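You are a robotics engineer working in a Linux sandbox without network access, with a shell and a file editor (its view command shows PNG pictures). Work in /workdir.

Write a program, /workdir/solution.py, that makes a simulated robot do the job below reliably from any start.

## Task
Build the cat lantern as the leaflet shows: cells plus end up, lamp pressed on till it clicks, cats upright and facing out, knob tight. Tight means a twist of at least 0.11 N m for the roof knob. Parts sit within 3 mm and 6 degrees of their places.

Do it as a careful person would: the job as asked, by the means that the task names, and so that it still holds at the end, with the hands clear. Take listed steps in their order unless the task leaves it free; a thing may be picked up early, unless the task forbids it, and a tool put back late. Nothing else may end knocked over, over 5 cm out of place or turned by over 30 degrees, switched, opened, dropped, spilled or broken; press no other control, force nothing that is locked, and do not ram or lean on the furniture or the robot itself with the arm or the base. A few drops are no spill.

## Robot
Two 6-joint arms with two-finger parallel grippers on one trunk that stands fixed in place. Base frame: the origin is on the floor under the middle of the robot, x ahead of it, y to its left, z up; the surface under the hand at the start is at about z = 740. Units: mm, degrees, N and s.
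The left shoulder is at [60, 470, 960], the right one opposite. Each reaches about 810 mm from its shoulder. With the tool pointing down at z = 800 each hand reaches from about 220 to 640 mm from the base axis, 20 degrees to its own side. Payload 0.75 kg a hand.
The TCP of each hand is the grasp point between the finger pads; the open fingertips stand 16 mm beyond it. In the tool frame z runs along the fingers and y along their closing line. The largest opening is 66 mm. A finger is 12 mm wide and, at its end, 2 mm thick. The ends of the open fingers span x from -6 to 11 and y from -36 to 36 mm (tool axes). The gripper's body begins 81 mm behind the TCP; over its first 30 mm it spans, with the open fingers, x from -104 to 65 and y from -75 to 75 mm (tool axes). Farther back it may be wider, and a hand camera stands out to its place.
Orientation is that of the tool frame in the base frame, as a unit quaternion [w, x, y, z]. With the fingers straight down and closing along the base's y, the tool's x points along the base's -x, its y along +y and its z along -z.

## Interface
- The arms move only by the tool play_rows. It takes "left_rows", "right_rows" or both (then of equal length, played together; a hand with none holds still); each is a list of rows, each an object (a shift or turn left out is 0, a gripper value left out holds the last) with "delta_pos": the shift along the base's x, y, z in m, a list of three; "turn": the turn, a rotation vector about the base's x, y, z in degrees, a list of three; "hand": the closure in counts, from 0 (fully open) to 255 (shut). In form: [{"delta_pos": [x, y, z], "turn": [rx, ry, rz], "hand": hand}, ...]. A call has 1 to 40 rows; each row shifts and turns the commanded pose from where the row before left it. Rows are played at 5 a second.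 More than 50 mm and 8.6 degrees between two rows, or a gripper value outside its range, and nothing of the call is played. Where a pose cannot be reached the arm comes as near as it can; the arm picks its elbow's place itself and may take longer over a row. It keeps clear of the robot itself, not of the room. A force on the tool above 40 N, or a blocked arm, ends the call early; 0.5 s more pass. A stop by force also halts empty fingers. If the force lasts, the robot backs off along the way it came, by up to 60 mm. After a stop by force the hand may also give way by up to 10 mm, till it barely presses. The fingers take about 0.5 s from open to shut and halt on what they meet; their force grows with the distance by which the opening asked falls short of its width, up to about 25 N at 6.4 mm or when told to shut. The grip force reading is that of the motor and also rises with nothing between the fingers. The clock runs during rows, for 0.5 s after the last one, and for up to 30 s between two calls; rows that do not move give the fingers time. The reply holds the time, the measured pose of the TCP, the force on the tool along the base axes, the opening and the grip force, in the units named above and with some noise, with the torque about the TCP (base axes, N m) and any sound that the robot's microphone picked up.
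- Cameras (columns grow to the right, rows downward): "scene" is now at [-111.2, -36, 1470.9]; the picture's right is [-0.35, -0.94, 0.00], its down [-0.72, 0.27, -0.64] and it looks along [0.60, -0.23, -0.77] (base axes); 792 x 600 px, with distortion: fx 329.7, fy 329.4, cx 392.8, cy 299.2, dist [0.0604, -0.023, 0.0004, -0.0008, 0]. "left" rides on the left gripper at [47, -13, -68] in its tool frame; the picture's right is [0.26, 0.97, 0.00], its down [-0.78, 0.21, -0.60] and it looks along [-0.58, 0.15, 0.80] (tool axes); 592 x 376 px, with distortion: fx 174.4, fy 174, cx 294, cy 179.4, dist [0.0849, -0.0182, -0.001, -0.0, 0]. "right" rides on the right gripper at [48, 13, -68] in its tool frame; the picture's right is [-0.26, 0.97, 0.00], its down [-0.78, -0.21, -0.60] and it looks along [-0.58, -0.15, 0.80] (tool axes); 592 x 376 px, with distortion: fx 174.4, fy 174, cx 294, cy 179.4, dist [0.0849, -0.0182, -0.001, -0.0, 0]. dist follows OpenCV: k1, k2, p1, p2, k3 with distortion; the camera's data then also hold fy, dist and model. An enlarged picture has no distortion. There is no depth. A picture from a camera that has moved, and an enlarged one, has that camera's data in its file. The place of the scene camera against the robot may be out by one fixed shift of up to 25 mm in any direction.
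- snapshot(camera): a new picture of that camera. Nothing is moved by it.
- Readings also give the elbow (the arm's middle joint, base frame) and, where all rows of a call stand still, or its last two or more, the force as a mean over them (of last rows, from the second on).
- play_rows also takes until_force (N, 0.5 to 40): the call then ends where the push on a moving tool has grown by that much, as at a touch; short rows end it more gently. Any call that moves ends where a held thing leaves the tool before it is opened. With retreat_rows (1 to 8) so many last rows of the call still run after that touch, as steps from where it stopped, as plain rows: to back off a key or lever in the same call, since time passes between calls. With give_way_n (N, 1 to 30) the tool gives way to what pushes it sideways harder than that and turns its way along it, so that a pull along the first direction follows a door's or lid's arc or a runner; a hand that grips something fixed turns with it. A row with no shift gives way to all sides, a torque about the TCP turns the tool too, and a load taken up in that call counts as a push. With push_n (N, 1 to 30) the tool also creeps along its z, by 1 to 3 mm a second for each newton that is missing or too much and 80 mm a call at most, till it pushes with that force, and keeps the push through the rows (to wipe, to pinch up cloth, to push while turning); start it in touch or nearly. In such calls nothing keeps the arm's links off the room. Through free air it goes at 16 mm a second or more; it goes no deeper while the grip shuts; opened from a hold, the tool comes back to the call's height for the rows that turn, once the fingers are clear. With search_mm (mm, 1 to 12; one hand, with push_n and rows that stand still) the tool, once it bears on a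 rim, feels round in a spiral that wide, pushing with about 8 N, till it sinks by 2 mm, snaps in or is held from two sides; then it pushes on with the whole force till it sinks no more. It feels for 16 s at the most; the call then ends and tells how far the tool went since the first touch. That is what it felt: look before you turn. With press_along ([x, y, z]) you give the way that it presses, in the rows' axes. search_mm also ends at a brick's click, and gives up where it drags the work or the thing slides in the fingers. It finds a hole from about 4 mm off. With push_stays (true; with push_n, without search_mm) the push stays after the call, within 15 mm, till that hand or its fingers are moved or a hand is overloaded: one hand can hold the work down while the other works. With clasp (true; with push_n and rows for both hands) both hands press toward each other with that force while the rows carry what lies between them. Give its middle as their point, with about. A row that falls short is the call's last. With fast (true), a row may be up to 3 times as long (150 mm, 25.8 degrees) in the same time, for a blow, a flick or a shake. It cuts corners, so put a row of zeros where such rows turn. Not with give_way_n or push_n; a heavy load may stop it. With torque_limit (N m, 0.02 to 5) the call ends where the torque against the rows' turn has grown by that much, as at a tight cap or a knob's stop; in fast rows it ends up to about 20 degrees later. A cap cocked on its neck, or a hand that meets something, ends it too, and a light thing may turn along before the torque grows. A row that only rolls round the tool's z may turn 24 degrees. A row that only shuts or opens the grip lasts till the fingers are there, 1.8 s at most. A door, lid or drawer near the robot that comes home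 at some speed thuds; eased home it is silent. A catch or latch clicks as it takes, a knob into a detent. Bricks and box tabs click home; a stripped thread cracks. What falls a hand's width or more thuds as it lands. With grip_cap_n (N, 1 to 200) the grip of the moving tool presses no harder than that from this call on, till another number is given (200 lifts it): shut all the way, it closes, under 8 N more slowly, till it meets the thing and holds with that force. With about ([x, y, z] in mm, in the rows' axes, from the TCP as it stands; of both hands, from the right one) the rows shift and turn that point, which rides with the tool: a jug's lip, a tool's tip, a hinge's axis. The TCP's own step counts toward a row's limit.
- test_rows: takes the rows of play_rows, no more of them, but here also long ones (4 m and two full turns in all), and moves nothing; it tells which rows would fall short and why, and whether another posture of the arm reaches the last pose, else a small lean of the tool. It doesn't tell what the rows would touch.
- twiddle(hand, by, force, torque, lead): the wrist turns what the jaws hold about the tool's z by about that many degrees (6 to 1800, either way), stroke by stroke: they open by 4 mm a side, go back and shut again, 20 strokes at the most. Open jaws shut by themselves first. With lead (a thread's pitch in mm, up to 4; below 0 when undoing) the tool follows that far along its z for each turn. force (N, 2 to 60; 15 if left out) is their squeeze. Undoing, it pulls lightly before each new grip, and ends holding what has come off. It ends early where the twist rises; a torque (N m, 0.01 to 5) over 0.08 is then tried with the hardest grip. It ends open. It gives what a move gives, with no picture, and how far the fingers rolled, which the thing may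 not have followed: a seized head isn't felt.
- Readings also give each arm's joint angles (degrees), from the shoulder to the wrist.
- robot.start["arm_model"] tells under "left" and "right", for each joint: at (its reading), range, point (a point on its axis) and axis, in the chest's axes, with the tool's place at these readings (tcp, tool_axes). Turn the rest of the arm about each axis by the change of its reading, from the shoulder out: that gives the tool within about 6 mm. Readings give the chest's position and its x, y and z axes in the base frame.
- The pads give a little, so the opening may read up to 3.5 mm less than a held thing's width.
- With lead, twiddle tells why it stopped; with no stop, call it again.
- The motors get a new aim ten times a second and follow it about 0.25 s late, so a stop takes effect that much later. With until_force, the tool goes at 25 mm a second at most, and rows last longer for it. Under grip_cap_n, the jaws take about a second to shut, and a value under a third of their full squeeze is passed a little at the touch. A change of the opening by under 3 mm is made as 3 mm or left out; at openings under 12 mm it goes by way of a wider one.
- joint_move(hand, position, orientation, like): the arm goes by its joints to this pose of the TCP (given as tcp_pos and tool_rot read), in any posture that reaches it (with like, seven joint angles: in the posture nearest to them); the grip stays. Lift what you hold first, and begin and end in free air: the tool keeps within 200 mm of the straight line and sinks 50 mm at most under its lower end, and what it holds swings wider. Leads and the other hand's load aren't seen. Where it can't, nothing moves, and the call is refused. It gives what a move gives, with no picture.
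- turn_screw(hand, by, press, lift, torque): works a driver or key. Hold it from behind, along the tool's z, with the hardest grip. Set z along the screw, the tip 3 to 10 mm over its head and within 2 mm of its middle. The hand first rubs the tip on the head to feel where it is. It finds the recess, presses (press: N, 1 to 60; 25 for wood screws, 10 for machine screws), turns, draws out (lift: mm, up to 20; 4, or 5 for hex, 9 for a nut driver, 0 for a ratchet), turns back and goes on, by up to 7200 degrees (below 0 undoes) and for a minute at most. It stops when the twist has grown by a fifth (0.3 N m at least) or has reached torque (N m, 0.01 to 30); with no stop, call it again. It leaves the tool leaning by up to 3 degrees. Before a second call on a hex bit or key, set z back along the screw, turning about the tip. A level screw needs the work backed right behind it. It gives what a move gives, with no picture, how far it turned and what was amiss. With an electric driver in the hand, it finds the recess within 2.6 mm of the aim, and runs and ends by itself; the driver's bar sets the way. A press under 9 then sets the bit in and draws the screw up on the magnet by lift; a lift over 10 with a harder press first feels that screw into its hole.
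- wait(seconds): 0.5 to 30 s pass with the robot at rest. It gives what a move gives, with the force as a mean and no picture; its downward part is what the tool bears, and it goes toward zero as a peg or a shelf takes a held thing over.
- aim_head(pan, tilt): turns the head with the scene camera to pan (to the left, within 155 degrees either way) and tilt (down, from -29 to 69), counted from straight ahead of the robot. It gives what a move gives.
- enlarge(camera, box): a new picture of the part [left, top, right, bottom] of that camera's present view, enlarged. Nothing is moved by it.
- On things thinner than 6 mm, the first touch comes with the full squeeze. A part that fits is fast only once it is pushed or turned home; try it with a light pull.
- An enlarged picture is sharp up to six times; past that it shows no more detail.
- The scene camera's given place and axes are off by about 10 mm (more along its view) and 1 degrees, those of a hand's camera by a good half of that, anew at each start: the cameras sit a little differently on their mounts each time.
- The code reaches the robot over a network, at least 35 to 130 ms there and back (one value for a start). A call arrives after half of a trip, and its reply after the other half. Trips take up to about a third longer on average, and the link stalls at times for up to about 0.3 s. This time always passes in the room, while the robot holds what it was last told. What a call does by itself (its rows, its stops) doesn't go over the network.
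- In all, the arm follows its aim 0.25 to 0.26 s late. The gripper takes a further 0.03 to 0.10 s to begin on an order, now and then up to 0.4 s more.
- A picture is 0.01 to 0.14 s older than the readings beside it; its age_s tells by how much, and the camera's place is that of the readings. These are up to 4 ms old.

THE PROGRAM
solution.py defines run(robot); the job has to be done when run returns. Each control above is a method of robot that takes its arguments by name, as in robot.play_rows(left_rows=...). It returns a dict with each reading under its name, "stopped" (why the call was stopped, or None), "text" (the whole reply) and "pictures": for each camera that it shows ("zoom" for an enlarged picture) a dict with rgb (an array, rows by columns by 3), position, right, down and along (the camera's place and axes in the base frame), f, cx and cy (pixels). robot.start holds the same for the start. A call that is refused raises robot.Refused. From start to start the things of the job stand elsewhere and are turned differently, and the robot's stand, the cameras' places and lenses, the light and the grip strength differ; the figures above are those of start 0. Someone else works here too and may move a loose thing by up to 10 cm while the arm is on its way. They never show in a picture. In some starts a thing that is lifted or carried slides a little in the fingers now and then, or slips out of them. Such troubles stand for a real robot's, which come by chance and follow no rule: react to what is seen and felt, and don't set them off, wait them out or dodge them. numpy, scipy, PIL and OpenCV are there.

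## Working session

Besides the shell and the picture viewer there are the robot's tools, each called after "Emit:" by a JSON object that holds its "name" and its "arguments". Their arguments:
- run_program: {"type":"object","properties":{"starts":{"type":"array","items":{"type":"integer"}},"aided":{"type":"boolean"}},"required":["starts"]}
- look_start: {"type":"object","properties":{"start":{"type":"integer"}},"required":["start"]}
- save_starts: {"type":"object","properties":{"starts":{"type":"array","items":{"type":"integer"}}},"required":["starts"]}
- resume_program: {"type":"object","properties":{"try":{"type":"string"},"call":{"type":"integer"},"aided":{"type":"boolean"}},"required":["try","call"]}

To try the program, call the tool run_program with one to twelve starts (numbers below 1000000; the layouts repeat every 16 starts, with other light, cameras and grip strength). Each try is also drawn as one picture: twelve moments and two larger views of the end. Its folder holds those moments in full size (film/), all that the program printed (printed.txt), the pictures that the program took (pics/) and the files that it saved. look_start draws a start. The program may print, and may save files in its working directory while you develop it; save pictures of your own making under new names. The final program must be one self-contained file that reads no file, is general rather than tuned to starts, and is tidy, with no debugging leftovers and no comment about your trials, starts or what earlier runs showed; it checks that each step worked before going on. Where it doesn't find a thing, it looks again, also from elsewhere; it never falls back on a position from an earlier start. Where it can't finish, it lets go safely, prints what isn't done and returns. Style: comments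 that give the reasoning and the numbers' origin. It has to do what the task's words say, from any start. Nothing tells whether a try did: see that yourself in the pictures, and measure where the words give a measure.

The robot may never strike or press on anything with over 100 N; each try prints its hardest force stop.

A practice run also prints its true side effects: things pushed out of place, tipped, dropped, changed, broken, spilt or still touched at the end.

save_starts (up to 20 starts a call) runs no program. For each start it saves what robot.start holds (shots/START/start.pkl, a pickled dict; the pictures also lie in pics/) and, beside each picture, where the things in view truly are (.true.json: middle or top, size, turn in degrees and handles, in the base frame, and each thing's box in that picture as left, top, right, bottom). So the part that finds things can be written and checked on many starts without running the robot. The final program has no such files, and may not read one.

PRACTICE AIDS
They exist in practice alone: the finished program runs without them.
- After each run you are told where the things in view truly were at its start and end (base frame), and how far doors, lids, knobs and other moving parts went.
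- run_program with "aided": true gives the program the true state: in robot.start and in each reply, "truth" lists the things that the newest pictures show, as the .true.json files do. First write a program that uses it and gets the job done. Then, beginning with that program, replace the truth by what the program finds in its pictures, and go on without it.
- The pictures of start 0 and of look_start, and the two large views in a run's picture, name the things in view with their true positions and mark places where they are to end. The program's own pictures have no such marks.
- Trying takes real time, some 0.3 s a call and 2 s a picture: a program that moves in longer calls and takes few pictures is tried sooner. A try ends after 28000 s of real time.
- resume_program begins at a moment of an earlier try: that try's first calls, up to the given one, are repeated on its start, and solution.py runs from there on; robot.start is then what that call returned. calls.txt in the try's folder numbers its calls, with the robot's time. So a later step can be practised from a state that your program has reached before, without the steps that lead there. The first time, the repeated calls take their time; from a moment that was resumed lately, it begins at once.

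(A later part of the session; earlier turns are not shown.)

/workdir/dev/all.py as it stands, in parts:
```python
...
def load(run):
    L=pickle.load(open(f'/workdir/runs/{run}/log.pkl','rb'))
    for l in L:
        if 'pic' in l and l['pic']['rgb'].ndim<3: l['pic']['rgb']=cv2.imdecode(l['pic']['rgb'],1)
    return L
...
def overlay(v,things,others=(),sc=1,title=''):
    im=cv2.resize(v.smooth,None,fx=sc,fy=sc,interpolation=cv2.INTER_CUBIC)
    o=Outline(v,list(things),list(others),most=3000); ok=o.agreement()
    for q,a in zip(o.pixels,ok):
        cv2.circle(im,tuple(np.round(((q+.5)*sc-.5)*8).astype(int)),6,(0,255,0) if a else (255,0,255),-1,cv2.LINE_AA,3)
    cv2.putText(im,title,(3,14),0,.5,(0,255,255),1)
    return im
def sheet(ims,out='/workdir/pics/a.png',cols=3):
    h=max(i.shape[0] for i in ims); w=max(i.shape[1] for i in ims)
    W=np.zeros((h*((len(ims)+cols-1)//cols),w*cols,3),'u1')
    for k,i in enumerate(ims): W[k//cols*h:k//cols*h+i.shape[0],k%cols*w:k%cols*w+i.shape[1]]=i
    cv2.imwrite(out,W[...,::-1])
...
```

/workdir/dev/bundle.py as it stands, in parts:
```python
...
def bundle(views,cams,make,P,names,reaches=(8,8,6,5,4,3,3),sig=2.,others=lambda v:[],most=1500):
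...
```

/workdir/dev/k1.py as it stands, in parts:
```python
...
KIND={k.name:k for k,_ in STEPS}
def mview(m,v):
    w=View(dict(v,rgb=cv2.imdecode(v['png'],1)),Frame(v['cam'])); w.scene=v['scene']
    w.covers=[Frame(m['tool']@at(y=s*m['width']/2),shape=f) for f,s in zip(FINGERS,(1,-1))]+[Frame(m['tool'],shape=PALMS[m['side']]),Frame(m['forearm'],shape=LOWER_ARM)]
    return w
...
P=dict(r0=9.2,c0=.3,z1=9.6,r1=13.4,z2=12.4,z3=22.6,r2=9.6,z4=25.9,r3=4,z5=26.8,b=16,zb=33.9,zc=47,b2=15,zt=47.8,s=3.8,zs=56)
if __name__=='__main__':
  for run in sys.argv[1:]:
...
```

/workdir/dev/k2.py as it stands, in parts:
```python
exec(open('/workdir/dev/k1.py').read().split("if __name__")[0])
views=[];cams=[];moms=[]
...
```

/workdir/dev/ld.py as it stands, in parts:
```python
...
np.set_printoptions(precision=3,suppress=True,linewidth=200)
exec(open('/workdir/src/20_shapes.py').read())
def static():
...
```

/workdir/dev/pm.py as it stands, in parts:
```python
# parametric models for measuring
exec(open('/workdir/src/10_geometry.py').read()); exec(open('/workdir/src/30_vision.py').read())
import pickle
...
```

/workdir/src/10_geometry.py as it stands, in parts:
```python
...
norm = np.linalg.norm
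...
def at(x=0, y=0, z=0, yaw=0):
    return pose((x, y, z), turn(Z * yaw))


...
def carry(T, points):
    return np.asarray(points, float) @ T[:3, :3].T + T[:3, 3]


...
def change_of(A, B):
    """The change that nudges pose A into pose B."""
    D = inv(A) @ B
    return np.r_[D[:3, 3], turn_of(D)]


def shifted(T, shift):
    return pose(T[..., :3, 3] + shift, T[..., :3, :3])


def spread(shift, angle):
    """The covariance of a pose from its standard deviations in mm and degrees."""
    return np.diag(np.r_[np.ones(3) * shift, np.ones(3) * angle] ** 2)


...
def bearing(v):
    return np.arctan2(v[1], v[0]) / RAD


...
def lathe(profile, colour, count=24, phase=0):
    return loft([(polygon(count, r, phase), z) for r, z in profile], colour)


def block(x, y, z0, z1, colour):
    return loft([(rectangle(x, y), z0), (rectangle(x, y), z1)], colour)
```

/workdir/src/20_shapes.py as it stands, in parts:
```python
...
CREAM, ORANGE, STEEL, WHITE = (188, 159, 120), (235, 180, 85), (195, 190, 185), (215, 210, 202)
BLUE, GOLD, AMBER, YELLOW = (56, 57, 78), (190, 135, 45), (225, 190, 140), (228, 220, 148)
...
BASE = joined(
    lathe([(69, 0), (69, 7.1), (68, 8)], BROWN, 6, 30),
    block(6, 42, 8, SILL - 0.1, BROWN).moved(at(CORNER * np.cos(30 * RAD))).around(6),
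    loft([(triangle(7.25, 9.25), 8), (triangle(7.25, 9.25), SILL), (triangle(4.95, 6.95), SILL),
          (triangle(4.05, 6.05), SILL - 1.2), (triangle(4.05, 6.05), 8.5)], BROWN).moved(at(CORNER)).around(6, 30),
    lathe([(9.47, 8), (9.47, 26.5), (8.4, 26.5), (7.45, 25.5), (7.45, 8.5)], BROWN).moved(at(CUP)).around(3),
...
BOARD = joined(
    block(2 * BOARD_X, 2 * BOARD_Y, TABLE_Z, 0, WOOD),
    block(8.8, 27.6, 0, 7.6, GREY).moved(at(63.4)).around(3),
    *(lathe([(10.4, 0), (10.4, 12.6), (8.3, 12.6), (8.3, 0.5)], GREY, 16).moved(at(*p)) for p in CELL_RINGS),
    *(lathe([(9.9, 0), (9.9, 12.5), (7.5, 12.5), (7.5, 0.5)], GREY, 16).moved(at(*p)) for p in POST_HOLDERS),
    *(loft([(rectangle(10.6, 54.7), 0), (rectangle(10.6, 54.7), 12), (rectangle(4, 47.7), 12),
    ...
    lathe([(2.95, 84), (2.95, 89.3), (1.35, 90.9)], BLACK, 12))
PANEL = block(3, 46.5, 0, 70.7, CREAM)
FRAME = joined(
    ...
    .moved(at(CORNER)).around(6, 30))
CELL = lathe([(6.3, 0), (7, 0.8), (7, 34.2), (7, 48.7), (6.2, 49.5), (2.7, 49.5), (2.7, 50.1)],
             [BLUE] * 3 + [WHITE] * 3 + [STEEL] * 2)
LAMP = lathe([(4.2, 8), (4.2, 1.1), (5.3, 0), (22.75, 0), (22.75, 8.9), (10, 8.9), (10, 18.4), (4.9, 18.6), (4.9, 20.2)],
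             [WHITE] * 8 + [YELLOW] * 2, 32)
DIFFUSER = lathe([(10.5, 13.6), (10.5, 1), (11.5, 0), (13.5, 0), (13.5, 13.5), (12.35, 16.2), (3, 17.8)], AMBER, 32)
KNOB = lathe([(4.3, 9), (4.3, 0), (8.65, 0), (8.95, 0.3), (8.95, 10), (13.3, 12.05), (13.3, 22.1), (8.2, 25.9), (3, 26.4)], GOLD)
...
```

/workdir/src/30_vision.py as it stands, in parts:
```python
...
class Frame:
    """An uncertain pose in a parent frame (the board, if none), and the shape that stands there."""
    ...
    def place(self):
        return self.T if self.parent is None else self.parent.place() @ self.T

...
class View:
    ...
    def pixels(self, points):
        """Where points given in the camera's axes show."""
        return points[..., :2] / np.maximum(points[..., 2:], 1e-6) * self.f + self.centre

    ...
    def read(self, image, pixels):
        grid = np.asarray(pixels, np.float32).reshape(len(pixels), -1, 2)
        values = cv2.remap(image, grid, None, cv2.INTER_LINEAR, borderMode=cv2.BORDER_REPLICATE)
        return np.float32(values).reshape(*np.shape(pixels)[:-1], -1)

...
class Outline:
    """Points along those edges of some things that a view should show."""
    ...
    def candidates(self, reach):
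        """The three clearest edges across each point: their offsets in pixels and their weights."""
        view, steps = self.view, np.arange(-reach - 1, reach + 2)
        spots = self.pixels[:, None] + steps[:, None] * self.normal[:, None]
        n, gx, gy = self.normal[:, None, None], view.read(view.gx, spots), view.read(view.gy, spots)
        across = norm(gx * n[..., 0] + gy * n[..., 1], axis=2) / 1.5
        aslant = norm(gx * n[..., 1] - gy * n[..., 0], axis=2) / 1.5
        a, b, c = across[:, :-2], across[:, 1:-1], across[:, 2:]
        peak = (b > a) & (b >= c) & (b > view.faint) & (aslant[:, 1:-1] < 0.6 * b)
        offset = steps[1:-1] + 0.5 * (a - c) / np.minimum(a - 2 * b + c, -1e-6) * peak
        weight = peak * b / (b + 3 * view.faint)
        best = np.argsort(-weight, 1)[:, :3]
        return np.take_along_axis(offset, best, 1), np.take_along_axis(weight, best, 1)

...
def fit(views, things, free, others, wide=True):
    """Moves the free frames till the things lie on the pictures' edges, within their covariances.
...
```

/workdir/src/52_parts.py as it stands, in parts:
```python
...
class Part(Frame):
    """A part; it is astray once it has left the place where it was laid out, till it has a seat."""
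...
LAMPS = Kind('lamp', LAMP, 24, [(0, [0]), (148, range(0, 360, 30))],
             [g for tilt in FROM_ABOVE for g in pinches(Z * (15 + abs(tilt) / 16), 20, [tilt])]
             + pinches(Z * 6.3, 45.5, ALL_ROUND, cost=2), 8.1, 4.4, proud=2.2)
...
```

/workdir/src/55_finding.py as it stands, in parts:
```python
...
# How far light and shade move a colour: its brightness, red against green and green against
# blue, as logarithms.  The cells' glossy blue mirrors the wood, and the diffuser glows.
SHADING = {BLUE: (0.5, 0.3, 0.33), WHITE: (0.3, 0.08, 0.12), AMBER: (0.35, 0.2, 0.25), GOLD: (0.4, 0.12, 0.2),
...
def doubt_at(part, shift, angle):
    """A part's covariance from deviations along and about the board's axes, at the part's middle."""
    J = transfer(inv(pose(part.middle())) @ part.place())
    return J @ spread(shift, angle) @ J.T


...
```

```bash
cd /workdir/dev && cat > k3.py <<'E'
exec(open('/workdir/dev/k1.py').read().split("if __name__")[0])
kind=sys.argv[1]
def cell(P): return lathe([(P['r']-.7,0),(P['r'],.8),(P['r'],P['band']),(P['r'],P['z1']),(P['r2'],P['z2']),(P['r3'],P['z2']),(P['r3'],P['z3'])],[BLUE]*3+[WHITE]*3+[STEEL]*2)
def lamp(P): return lathe([(4.2,8),(4.2,1.1),(5.3,0),(P['r'],0),(P['r'],P['z1']),(P['b'],P['z1']),(P['b'],P['z2']),(P['l'],P['z2']+.2),(P['l'],P['z3'])],[WHITE]*8+[YELLOW]*2,32)
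def diff(P): return lathe([(10.5,13.6),(10.5,1),(11.5,0),(P['r'],0),(P['r'],P['z1']),(P['r2'],P['z2']),(3,P['z3'])],AMBER,32)
def panel(P): return block(P['t'],P['w'],0,P['h'],CREAM)
mk,P={'cell':(cell,dict(r=7,band=34.2,z1=48.7,r2=6.2,z2=49.5,r3=2.7,z3=50.1)),'lamp':(lamp,dict(r=22.75,z1=8.9,b=10,z2=18.4,l=4.9,z3=20.2)),
 'diffuser':(diff,dict(r=13.5,z1=13.5,r2=12.35,z2=16.2,z3=17.8)),'panel':(panel,dict(t=3,w=46.5,h=70.7))}[kind]
views=[];cams=[];moms=[]
for run in '53 54 57 60 62 63'.split():
    M=[m for m in pickle.load(open('/workdir/keep/m_019_start%s.pkl'%run,'rb')) if m['kind']==kind and m['agree']>.6]; got=0
    for m in M:
        if got>=6: break
        T=m['parts'][m['part']][1]
        vs=[mview(m,v) for v in m['views'][-3:] if v['f']>400][:2]
        if len(vs)<2 or not vs[0].scene: continue
        oth=[Frame(t,shape=KIND[k].shape) for i,(k,t) in enumerate(m['parts']) if i!=m['part']]+[Frame(at(),shape=BASE),Frame(at(),shape=BOARD)]
        p=Part(KIND[kind],T)
        if len(Outline(vs[0],[p],oth).pixels)<45: continue
        stand=not m['held'] and abs(T[2,3])<3 and T[2,2]>.995 and kind!='panel'
        seated=not m['held'] and kind=='cell' and abs(T[2,3]-8.5)<4 and norm(T[:2,3])<20
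        if stand: p.T=at(*T[:2,3],0,bearing(T[:3,0])); p.cov=spread((1,1,.05),(.2,.2,.01))
        elif seated: p.T=shifted(T,Z*(8.5-T[2,3])); p.cov=spread((1,1,.3),(1,1,.01))
        else: p.cov=spread(2,(2,2,2 if kind=='panel' else .01))
        e=vs[0].camera; e.cov=spread(.4,.001)
        for v in vs: v.mom=(p,oth)
        views+=vs; cams+=[p,e]; moms.append((run,m['n'],m['held'],stand,p,T,vs)); got+=1
def make(P):
    a=mk(P); return lambda v:[Frame(np.eye(4),parent=v.mom[0],shape=a)]
print(len(moms),sum(m[3] for m in moms))
bundle(views,cams,make,P,list(P),reaches=(8,6,5,4,3),sig=1,most=600,others=lambda v:v.mom[1])
for run,n,h,s,p,T,vs in moms[::3]: print(run,n,h,s,change_of(T,p.T))
S=make(P); sheet([overlay(v,S(v),v.mom[1]) for mm in moms[::len(moms)//6][:6] for v in mm[-1]],cols=4)
E
python k3.py cell; grep -n "def sheet" -A8 *.py | head -24
```

```text
34 9
reach 8 agree 0.696 bias -0.30
reach 6 agree 0.739 bias -0.52
reach 5 agree 0.747 bias -0.52
reach 4 agree 0.797 bias -0.46
reach 3 agree 0.809 bias -0.43
r=7.08(0.01) band=34.21(0.05) z1=48.79(0.09) r2=6.56(0.01) z2=49.64(0.05) r3=2.76(0.01) z3=50.17(0.06)
53 63 True False [-0.04 -0.08  0.19 -0.08 -0.26  0.  ]
53 82 False False [ 0.16 -0.14 -0.12  0.06 -0.06  0.  ]
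54 57 False True [ 0.36 -0.12 -0.84  0.11  0.21  0.  ]
54 80 False True [-0.01  0.34 -0.94 -0.23  0.16  0.  ]
57 91 False True [ 0.37  0.46 -1.81 -0.23  0.4  -0.  ]
57 141 False False [-0.23  0.14 -0.28  0.11 -0.03  0.  ]
60 105 False True [ 0.24 -0.35 -0.71  0.53  0.04  0.  ]
60 229 True False [ 0.53  0.39 -1.14 -0.35  0.23 -0.  ]
62 137 True False [ 0.15  0.01 -0.26  0.13  0.23  0.  ]
62 164 True False [ 0.2   0.44 -1.62 -0.39  0.17 -0.  ]
63 89 False True [ 0.65  0.28 -1.51  0.06  0.69  0.  ]
63 150 False False [-0.02  0.19  0.15  0.3   0.02  0.  ]
all.py:21:def sheet(ims,out='/workdir/pics/a.png',cols=3):
all.py-22-    h=max(i.shape[0] for i in ims); w=max(i.shape[1] for i in ims)
all.py-23-    W=np.zeros((h*((len(ims)+cols-1)//cols),w*cols,3),'u1')
all.py-24-    for k,i in enumerate(ims): W[k//cols*h:k//cols*h+i.shape[0],k%cols*w:k%cols*w+i.shape[1]]=i
all.py-25-    cv2.imwrite(out,W[...,::-1])
all.py-26-class Fake:
all.py-27-    def __init__(s,n): s.start=pickle.load(open(f'/workdir/shots/{n}/start.pkl','rb'))
all.py-28-POST00={0:(382,42),1:(482,-8),2:(482,42),3:(432,92),4:(482,42),5:(382,-58),6:(482,-8),7:(432,-108),8:(432,42),9:(382,-58),10:(382,92),11:(432,-8),12:(432,92),13:(432,-8),14:(482,-58),15:(432,92)}
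all.py-29-def origin(n): return np.array([POST00[n%16][0]+8,POST00[n%16][1]-122,754.])
--
pm.py:74:def sheet(ims,out='/workdir/pics/a.png',cols=3):
pm.py-75-    h=max(i.shape[0] for i in ims); w=max(i.shape[1] for i in ims)
pm.py-76-    W=np.zeros((h*((len(ims)+cols-1)//cols),w*cols,3),'u1')
pm.py-77-    for k,i in enumerate(ims): W[k//cols*h:k//cols*h+i.shape[0],k%cols*w:k%cols*w+i.shape[1]]=i
pm.py-78-    cv2.imwrite(out,W[...,::-1])
```

```bash
cd /workdir/dev && cp ../pics/a.png ../pics/cell0.png && python - <<'E'
s=open('k3.py').read()
s=s.replace("kind=sys.argv[1]\n","""kind=sys.argv[1]; GAM=float(os.environ.get('GAM',0))
def candidates(self, reach):
        view, steps = self.view, np.arange(-reach - 1, reach + 2)
        spots = self.pixels[:, None] + steps[:, None] * self.normal[:, None]
        n, gx, gy = self.normal[:, None, None], view.read(view.gx, spots), view.read(view.gy, spots)
        slope = (gx * n[..., 0] + gy * n[..., 1]) / 1.5
        b0 = norm(slope, axis=2)[:, 1:-1]
        across = norm(slope * (view.read(view.smooth, spots) + 10) ** GAM, axis=2)
        aslant = norm(gx * n[..., 1] - gy * n[..., 0], axis=2) / 1.5
        a, b, c = across[:, :-2], across[:, 1:-1], across[:, 2:]
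        peak = (b > a) & (b >= c) & (b0 > view.faint) & (aslant[:, 1:-1] < 0.6 * b0)
        offset = steps[1:-1] + 0.5 * (a - c) / np.minimum(a - 2 * b + c, -1e-6) * peak
        weight = peak * b0 / (b0 + 3 * view.faint)
        best = np.argsort(-weight, 1)[:, :3]
        return np.take_along_axis(offset, best, 1), np.take_along_axis(weight, best, 1)
if GAM: Outline.candidates=candidates
""")
open('k3.py','w').write('import os\n'+s)
E
(GAM=0.5 python k3.py cell | sed -n 6,7p > /tmp/a.txt; GAM=0.5 python k3.py lamp | sed -n 6,7p >> /tmp/a.txt ) & GAM=1 python k3.py cell | sed -n 6,7p;  python k3.py lamp | sed -n 6,7p; wait; cat /tmp/a.txt
```

```text
reach 3 agree 0.807 bias -0.07
r=7.07(0.01) band=34.26(0.05) z1=48.85(0.08) r2=6.55(0.01) z2=49.67(0.05) r3=2.75(0.01) z3=50.20(0.06)
reach 3 agree 0.754 bias -0.26
r=23.05(0.01) z1=8.02(0.02) b=9.94(0.01) z2=18.04(0.03) l=4.99(0.01) z3=19.53(0.04)
reach 3 agree 0.810 bias -0.23
r=7.07(0.01) band=34.23(0.05) z1=48.82(0.08) r2=6.55(0.01) z2=49.65(0.05) r3=2.75(0.01) z3=50.18(0.06)
reach 3 agree 0.759 bias -0.10
r=23.05(0.01) z1=7.98(0.02) b=9.94(0.01) z2=18.02(0.03) l=5.00(0.01) z3=19.59(0.03)
```

View /workdir/pics/cell0.png

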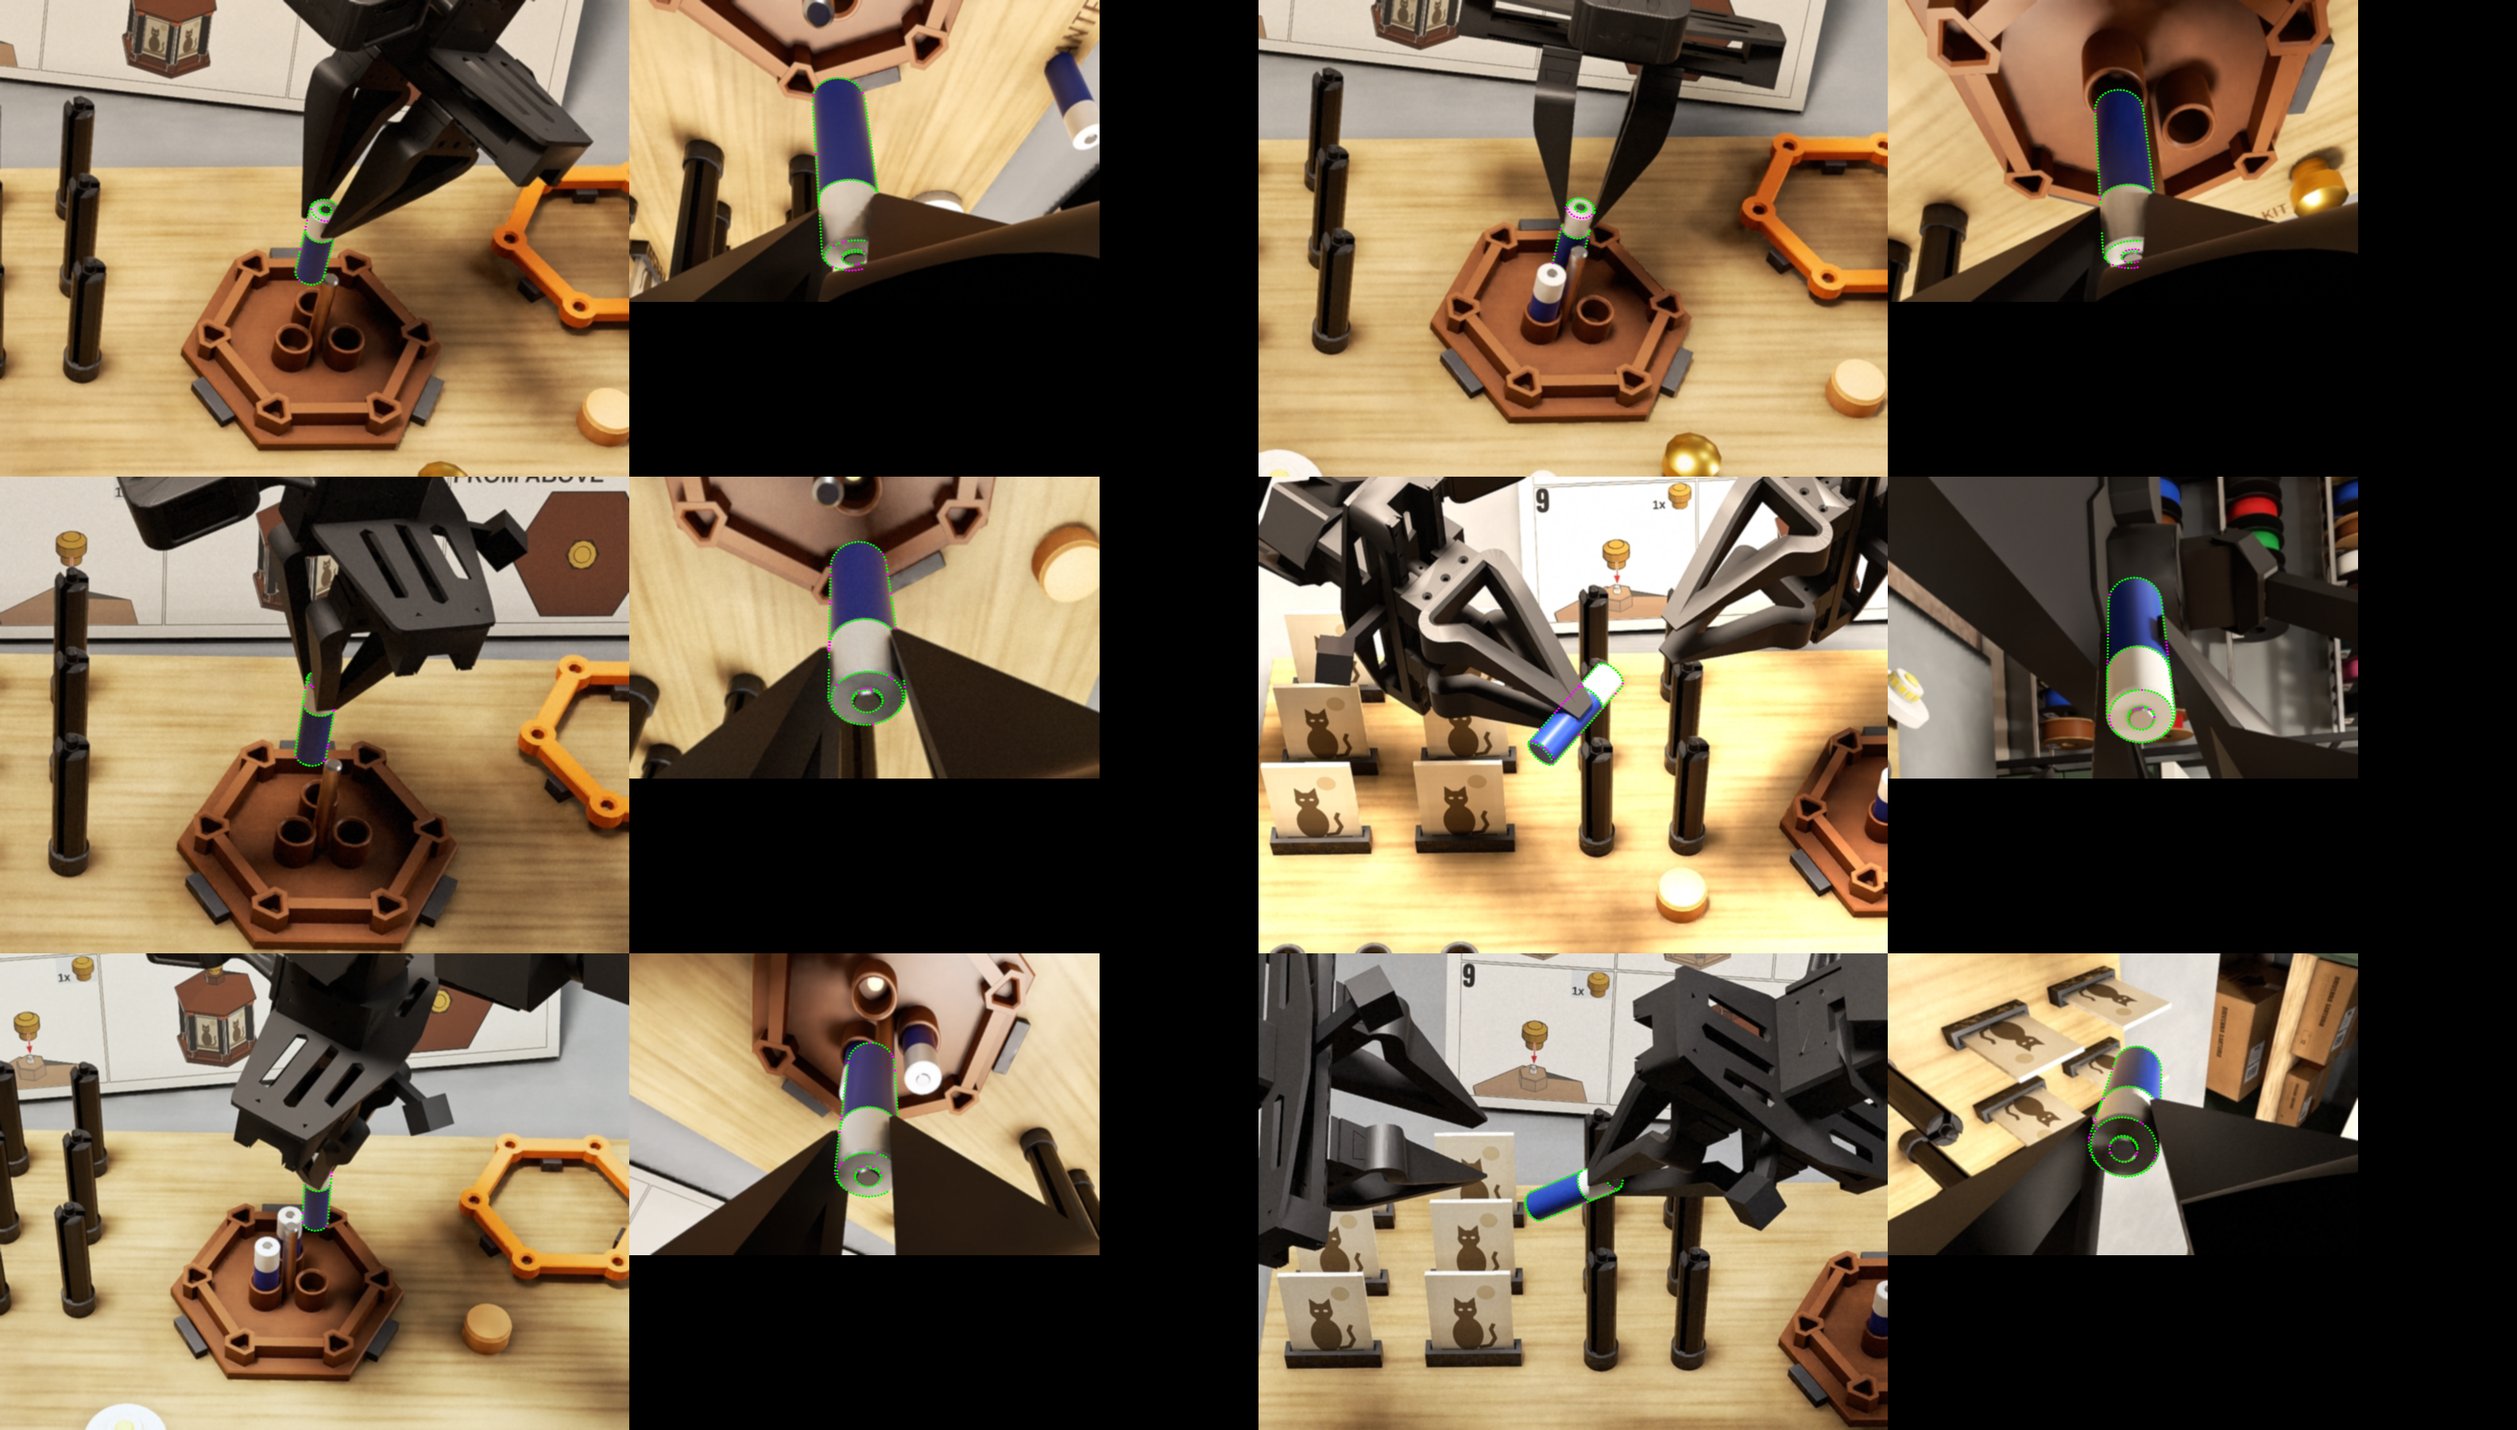

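```bash
cd /workdir && python - <<'E'
s=open('src/30_vision.py').read()
old=s[s.index("        across = norm(gx * n[..., 0]"):s.index("        best = np.argsort(-weight, 1)[:, :3]")]
new='''        slope = (gx * n[..., 0] + gy * n[..., 1]) / 1.5
        across = norm(slope, axis=2)[:, 1:-1]
        aslant = norm(gx * n[..., 1] - gy * n[..., 0], axis=2)[:, 1:-1] / 1.5
        # The lens blurs light, which goes about as the square of the grey level; so the edge is
        # where that square is steepest.  The grey level itself is steepest nearer the dark side.
        steep = norm(slope * (view.read(view.smooth, spots) + 10), axis=2)
        a, b, c = steep[:, :-2], steep[:, 1:-1], steep[:, 2:]
        peak = (b > a) & (b >= c) & (across > view.faint) & (aslant < 0.6 * across)
        offset = steps[1:-1] + 0.5 * (a - c) / np.minimum(a - 2 * b + c, -1e-6) * peak
        weight = peak * across / (across + 3 * view.faint)
'''
open('src/30_vision.py','w').write(s.replace(old,new))
E
cd dev; cat all.py | head -20; (python k3.py diffuser > /tmp/a.txt; cp ../pics/a.png ../pics/diff.png; python k3.py panel >> /tmp/a.txt) & python k3.py lamp; cp ../pics/a.png ../pics/lamp.png; wait; cat /tmp/a.txt; grep -h "SEATED \(diff\|lamp\)" ../runs/019*/out.txt | sed -E 's/ +/ /g' | cut -d' ' -f4- | sort | head -50
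```

```text
import glob,pickle,time,json,sys,os,re
ALL=[]
def dbg(*a): pass
def keep(*a): pass
for _f in sorted(glob.glob('/workdir/src/*.py')): exec(compile(re.sub(r'(?m)^(\s*)#dbg ',r'\1',open(_f).read()),_f,'exec'))
np.set_printoptions(precision=2,suppress=True,linewidth=200)
def load(run):
    L=pickle.load(open(f'/workdir/runs/{run}/log.pkl','rb'))
    for l in L:
        if 'pic' in l and l['pic']['rgb'].ndim<3: l['pic']['rgb']=cv2.imdecode(l['pic']['rgb'],1)
    return L
def static():
    return [Frame(at(),shape=BOARD),Frame(at(),shape=BASE),Frame(at(*FRAME_REST),shape=FRAME)]+[Frame(at(*p,1,-90),shape=POST) for p in POST_HOLDERS]+[Frame(at(*p,.3)@pose(R=turn(Y*2.3)),shape=PANEL) for p in PANEL_RACKS]
def overlay(v,things,others=(),sc=1,title=''):
    im=cv2.resize(v.smooth,None,fx=sc,fy=sc,interpolation=cv2.INTER_CUBIC)
    o=Outline(v,list(things),list(others),most=3000); ok=o.agreement()
    for q,a in zip(o.pixels,ok):
        cv2.circle(im,tuple(np.round(((q+.5)*sc-.5)*8).astype(int)),6,(0,255,0) if a else (255,0,255),-1,cv2.LINE_AA,3)
    cv2.putText(im,title,(3,14),0,.5,(0,255,255),1)
    return im
36 6
reach 8 agree 0.744 bias -0.02
reach 6 agree 0.753 bias 0.04
reach 5 agree 0.756 bias 0.05
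reach 4 agree 0.759 bias 0.04
reach 3 agree 0.758 bias 0.03
r=23.05(0.01) z1=7.95(0.03) b=9.94(0.01) z2=18.01(0.03) l=5.00(0.01) z3=19.61(0.03)
53 158 False True [ 0.6   0.36 -1.43  0.36  0.23  0.  ]
53 178 True False [ 0.38  0.3  -0.2   0.39  0.38  0.  ]
54 241 False True [ 1.09  1.5  -0.77 -0.05  0.09 -0.  ]
54 263 True False [ 0.46  0.73 -0.07 -0.37  1.15  0.  ]
57 180 False False [-0.7  -0.06 -0.11 -0.11  0.5  -0.  ]
57 212 True False [ 0.16 -0.54 -0.22 -0.25 -0.52  0.  ]
60 249 False True [ 0.77  0.69 -0.77  0.35 -0.33 -0.  ]
60 269 True False [ 0.2   0.18  0.23 -0.85  0.61  0.  ]
62 184 False True [ 0.5   0.48 -0.95  0.09  0.26 -0.  ]
62 205 True False [ 0.36  0.37 -0.18  0.14  0.23  0.  ]
63 155 False True [ 0.46  0.55 -0.87 -0.05  0.67 -0.  ]
63 175 True False [ 0.46  0.59 -0.26  0.21  0.09  0.  ]
21 7
reach 8 agree 0.800 bias 0.20
reach 6 agree 0.795 bias 0.24
reach 5 agree 0.796 bias 0.24
reach 4 agree 0.796 bias 0.21
reach 3 agree 0.797 bias 0.19
r=13.57(0.02) z1=12.56(0.14) r2=12.52(0.02) z2=15.45(0.06) z3=17.80(1.00)
53 210 False True [ 0.22 -0.03 -0.52 -0.08  0.92 -0.  ]
53 230 True False [-0.14  0.11  0.4   0.43  1.42  0.  ]
54 295 False True [-0.02  0.04  0.56 -0.17  0.7  -0.  ]
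54 324 False False [ 0.12  0.41  1.27  3.97 -1.72 -0.  ]
60 338 False True [ 0.19  0.13 -0.12 -0.55  1.29 -0.01]
62 247 True False [-0.09  0.06  0.32  0.06  1.36  0.  ]
63 203 False True [ 0.29  0.26 -0.38 -0.64  1.23 -0.01]
30 0
reach 8 agree 0.888 bias -0.00
reach 6 agree 0.885 bias -0.01
reach 5 agree 0.890 bias 0.01
reach 4 agree 0.889 bias 0.00
reach 3 agree 0.890 bias 0.03
t=3.08(0.01) w=46.41(0.03) h=70.35(0.07)
54 535 False False [ 0.04  0.01  0.3   0.02 -0.02  0.13]
54 557 True False [-0.05 -0.32 -0.02  0.02  0.03 -0.04]
57 483 False False [-0.1   0.19  0.35  0.12  0.09  0.02]
57 528 False False [-0.27  0.57  0.37  0.43  0.22 -0.11]
60 582 False False [ 0.02 -0.03  0.48  0.01 -0.03 -0.05]
60 599 True False [ 0.04 -0.09  0.33 -0.05 -0.03 -0.03]
62 475 False False [ 0.03  0.02  0.37 -0.04  0.07 -0.24]
62 523 True False [-0.87 -0.44 -3.04 -0.57  1.33 -0.16]
63 448 False False [ 0.44  0.35  0.41  0.28 -0.36  0.08]
63 466 True False [ 0.1  -0.12  0.52  0.1  -0.14 -0.09]
SEATED diffuser [ 0.1 -0.43 0.12 0.08 -0.16 0.27]
SEATED diffuser [ 0.19 0.17 0.38 -0.08 -0.49 2.25]
SEATED diffuser [ 0.22 -0.27 0.2 0.04 -0.36 -0.9 ]
SEATED diffuser [ 0.25 0.25 0.26 -0.14 -0.37 0.26]
SEATED diffuser [ 0.28 0.51 0.23 -0.09 0.01 0.31]
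SEATED diffuser [ 0.33 0.25 -0.16 0.95 0.35 0.44]
SEATED diffuser [-0.12 0.61 0.1 0.13 -0.46 0.06]
SEATED diffuser [-0.15 -0.03 0.47 0.04 -0.23 -0.06]
SEATED diffuser [-0.24 0.05 0.19 -0.13 0.09 -0.57]
SEATED diffuser [-0.42 0.34 0.19 -0.2 0.37 0.18]
SEATED diffuser [-0.54 -0.15 0.64 -0.13 0.08 -2.35]
SEATED lamp [ 0.16 0.3 2.72 -0.61 0.14 0.02]
SEATED lamp [-0.03 -0.01 2.4 0.27 -0.93 -0.12]
SEATED lamp [-0.04 0.02 0.89 -0.47 0.22 -0.02]
SEATED lamp [-0.13 0.18 0.41 0.65 0.86 -0. ]
SEATED lamp [-0.18 -0.16 2.93 0.25 0. -0.16]
SEATED lamp [-0.24 0.15 1.5 -0.44 -0.6 0.04]
SEATED lamp [-0.29 -0.04 2.34 0.15 -0.38 -0.51]
SEATED lamp [-0.29 0.07 2.17 -0.78 0.64 -0.12]
SEATED lamp [-0.3 -0.29 1.26 0.03 -0.65 -0.14]
SEATED lamp [-0.32 0.11 1.17 0.03 -0.06 -0.29]
SEATED lamp [-0.33 0.03 2.75 -0.09 -0.57 -0.26]
SEATED lamp [-0.35 -0.17 1.52 0.4 -0.45 0.05]
SEATED lamp [-0.42 -0.19 2.61 0.3 -0.66 -0.1 ]
SEATED lamp [-0.43 -0.11 2.65 0.21 -0.57 -0.44]
SEATED lamp [-0.44 -0.03 1.36 -0.04 -1.13 -0.02]
SEATED lamp [-0.5 0.04 1.49 -0.17 -0.59 -0.04]
SEATED lamp [-0.52 -0.14 1.45 -0.19 -0.56 0.14]
SEATED lamp [-0.54 -0.35 2.96 0.01 -0.44 -0.28]
SEATED lamp [-0.56 -0.04 1.47 -0.14 -0.69 -0.14]
SEATED lamp [-0.57 -0.71 2.49 0.26 -0.56 -0.15]
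SEATED lamp [-0.58 -0.7 2.7 0.11 -0.11 -0.01]
SEATED lamp [-0.59 0. 1.64 -0.34 -0.57 -0.06]
```

```bash
cd /workdir && python - <<'E'
s=open('src/20_shapes.py').read()
s=s.replace("PANEL = block(3, 46.5, 0, 70.7, CREAM)","PANEL = block(3.05, 46.4, 0, 70.4, CREAM)")
s=s.replace("CELL = lathe([(6.3, 0), (7, 0.8), (7, 34.2), (7, 48.7), (6.2, 49.5), (2.7, 49.5), (2.7, 50.1)],","CELL = lathe([(6.4, 0), (7.07, 0.8), (7.07, 34.25), (7.07, 48.85), (6.55, 49.65), (2.75, 49.65), (2.75, 50.2)],")
s=s.replace("(22.75, 0), (22.75, 8.9), (10, 8.9), (10, 18.4), (4.9, 18.6), (4.9, 20.2)],","(23.05, 0), (23.05, 8), (9.95, 8), (9.95, 18), (5, 18.2), (5, 19.6)],")
s=s.replace("(13.5, 0), (13.5, 13.5), (12.35, 16.2), (3, 17.8)], AMBER, 32)","(13.57, 0), (13.57, 12.6), (12.5, 15.45), (3, 17.3)], AMBER, 32)")
open('src/20_shapes.py','w').write(s)
E
cd dev; cat > k4.py <<'E'
exec(open('/workdir/dev/k1.py').read().split("if __name__")[0])
from collections import defaultdict
D=defaultdict(list)
for run in sys.argv[1:]:
    for m in pickle.load(open('/workdir/keep/m_019_start%s.pkl'%run,'rb')):
        if m['agree']<.55: continue
        T=m['parts'][m['part']][1]; kind=KIND[m['kind']]
        vs=[mview(m,v) for v in m['views'][1:]]
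        if len(vs)<2 or not vs[0].scene: continue
        oth=[Frame(t,shape=KIND[k].shape) for i,(k,t) in enumerate(m['parts']) if i!=m['part']]+[Frame(at(),shape=BASE),Frame(at(),shape=BOARD)]
        p=Part(kind,T)
        if len(Outline(vs[0],[p],oth).pixels)<40: continue
        R=[]
        for use in (vs,vs[1:]):
            p.T=T; p.cov=doubt_at(p,2.5,2); fit(use,[p],[p],oth,wide=False); fit(use,[p],[p],oth,wide=False); R.append(p.T)
        c=vs[1].camera.place()[:3,3]; a,b=(carry(r,kind.shape.middle) for r in R)
        D[m['kind'],'depth'].append([norm(b-c)-norm(a-c),norm(change_of(*R)[3:5])])
        if not m['held'] and T[2,2]>.99:
            if norm(T[:2,3])<60 and T[2,3]<72: D[m['kind'],'seat' if not(kind is LAMPS and T[2,3]>60.5) else 'proud'].append([R[0][2,3],R[1][2,3]])
            elif abs(T[2,3])<3: D[m['kind'],'stand'].append([R[0][2,3],R[1][2,3]])
for k in sorted(D): a=np.array(D[k]); print(k,len(a),'med',np.median(a,0),'sd',a.std(0))
E
python k4.py 53 57 60 > /tmp/a.txt & python k4.py 54 62 63; wait; cat /tmp/a.txt
```

```text
('cell', 'depth') 39 med [-0.2   0.14] sd [0.98 0.94]
('cell', 'seat') 6 med [8.31 9.49] sd [0.08 1.22]
('cell', 'stand') 11 med [0.44 0.24] sd [0.36 0.59]
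('diffuser', 'depth') 16 med [0.09 0.1 ] sd [0.33 0.17]
('diffuser', 'seat') 3 med [67.89 67.84] sd [0.05 0.11]
('diffuser', 'stand') 4 med [-0.05 -0.46] sd [0.65 0.41]
('lamp', 'depth') 21 med [0.26 0.21] sd [0.23 0.15]
('lamp', 'proud') 6 med [60.93 60.6 ] sd [0.18 0.05]
('lamp', 'seat') 3 med [59.78 59.34] sd [0.05 0.08]
('lamp', 'stand') 3 med [0.64 0.25] sd [0.14 0.05]
('panel', 'depth') 34 med [-0.17  0.45] sd [0.99 0.53]
('panel', 'seat') 2 med [20.92 21.17] sd [0.36 0.12]
('panel', 'stand') 8 med [0.71 1.19] sd [0.25 1.  ]
('post', 'depth') 74 med [-0.14  0.11] sd [0.43 0.18]
('post', 'seat') 14 med [8.79 8.95] sd [0.45 0.32]
('post', 'stand') 20 med [1.33 1.7 ] sd [0.42 0.49]
('cell', 'depth') 24 med [-0.04  0.17] sd [0.55 1.16]
('cell', 'seat') 6 med [8.34 9.12] sd [0.19 0.29]
('cell', 'stand') 4 med [0.38 0.45] sd [0.77 0.68]
('diffuser', 'depth') 12 med [-0.02  0.08] sd [0.17 0.08]
('diffuser', 'seat') 3 med [67.96 68.1 ] sd [0.05 0.12]
('diffuser', 'stand') 3 med [0.56 0.69] sd [0.11 0.16]
('lamp', 'depth') 27 med [0.07 0.09] sd [0.2  0.15]
('lamp', 'proud') 6 med [60.91 60.7 ] sd [0.04 0.07]
('lamp', 'seat') 3 med [59.62 59.44] sd [0.1  0.06]
('lamp', 'stand') 3 med [0.7  0.48] sd [0.4 0.2]
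('panel', 'depth') 21 med [-0.67  0.42] sd [1.29 0.69]
('panel', 'seat') 3 med [20.31 20.65] sd [1.46 0.33]
('panel', 'stand') 9 med [0.59 0.92] sd [0.37 0.39]
('post', 'depth') 62 med [-0.18  0.11] sd [0.4  0.17]
('post', 'seat') 12 med [8.67 9.  ] sd [0.38 0.31]
('post', 'stand') 16 med [1.55 1.96] sd [0.29 0.52]
```

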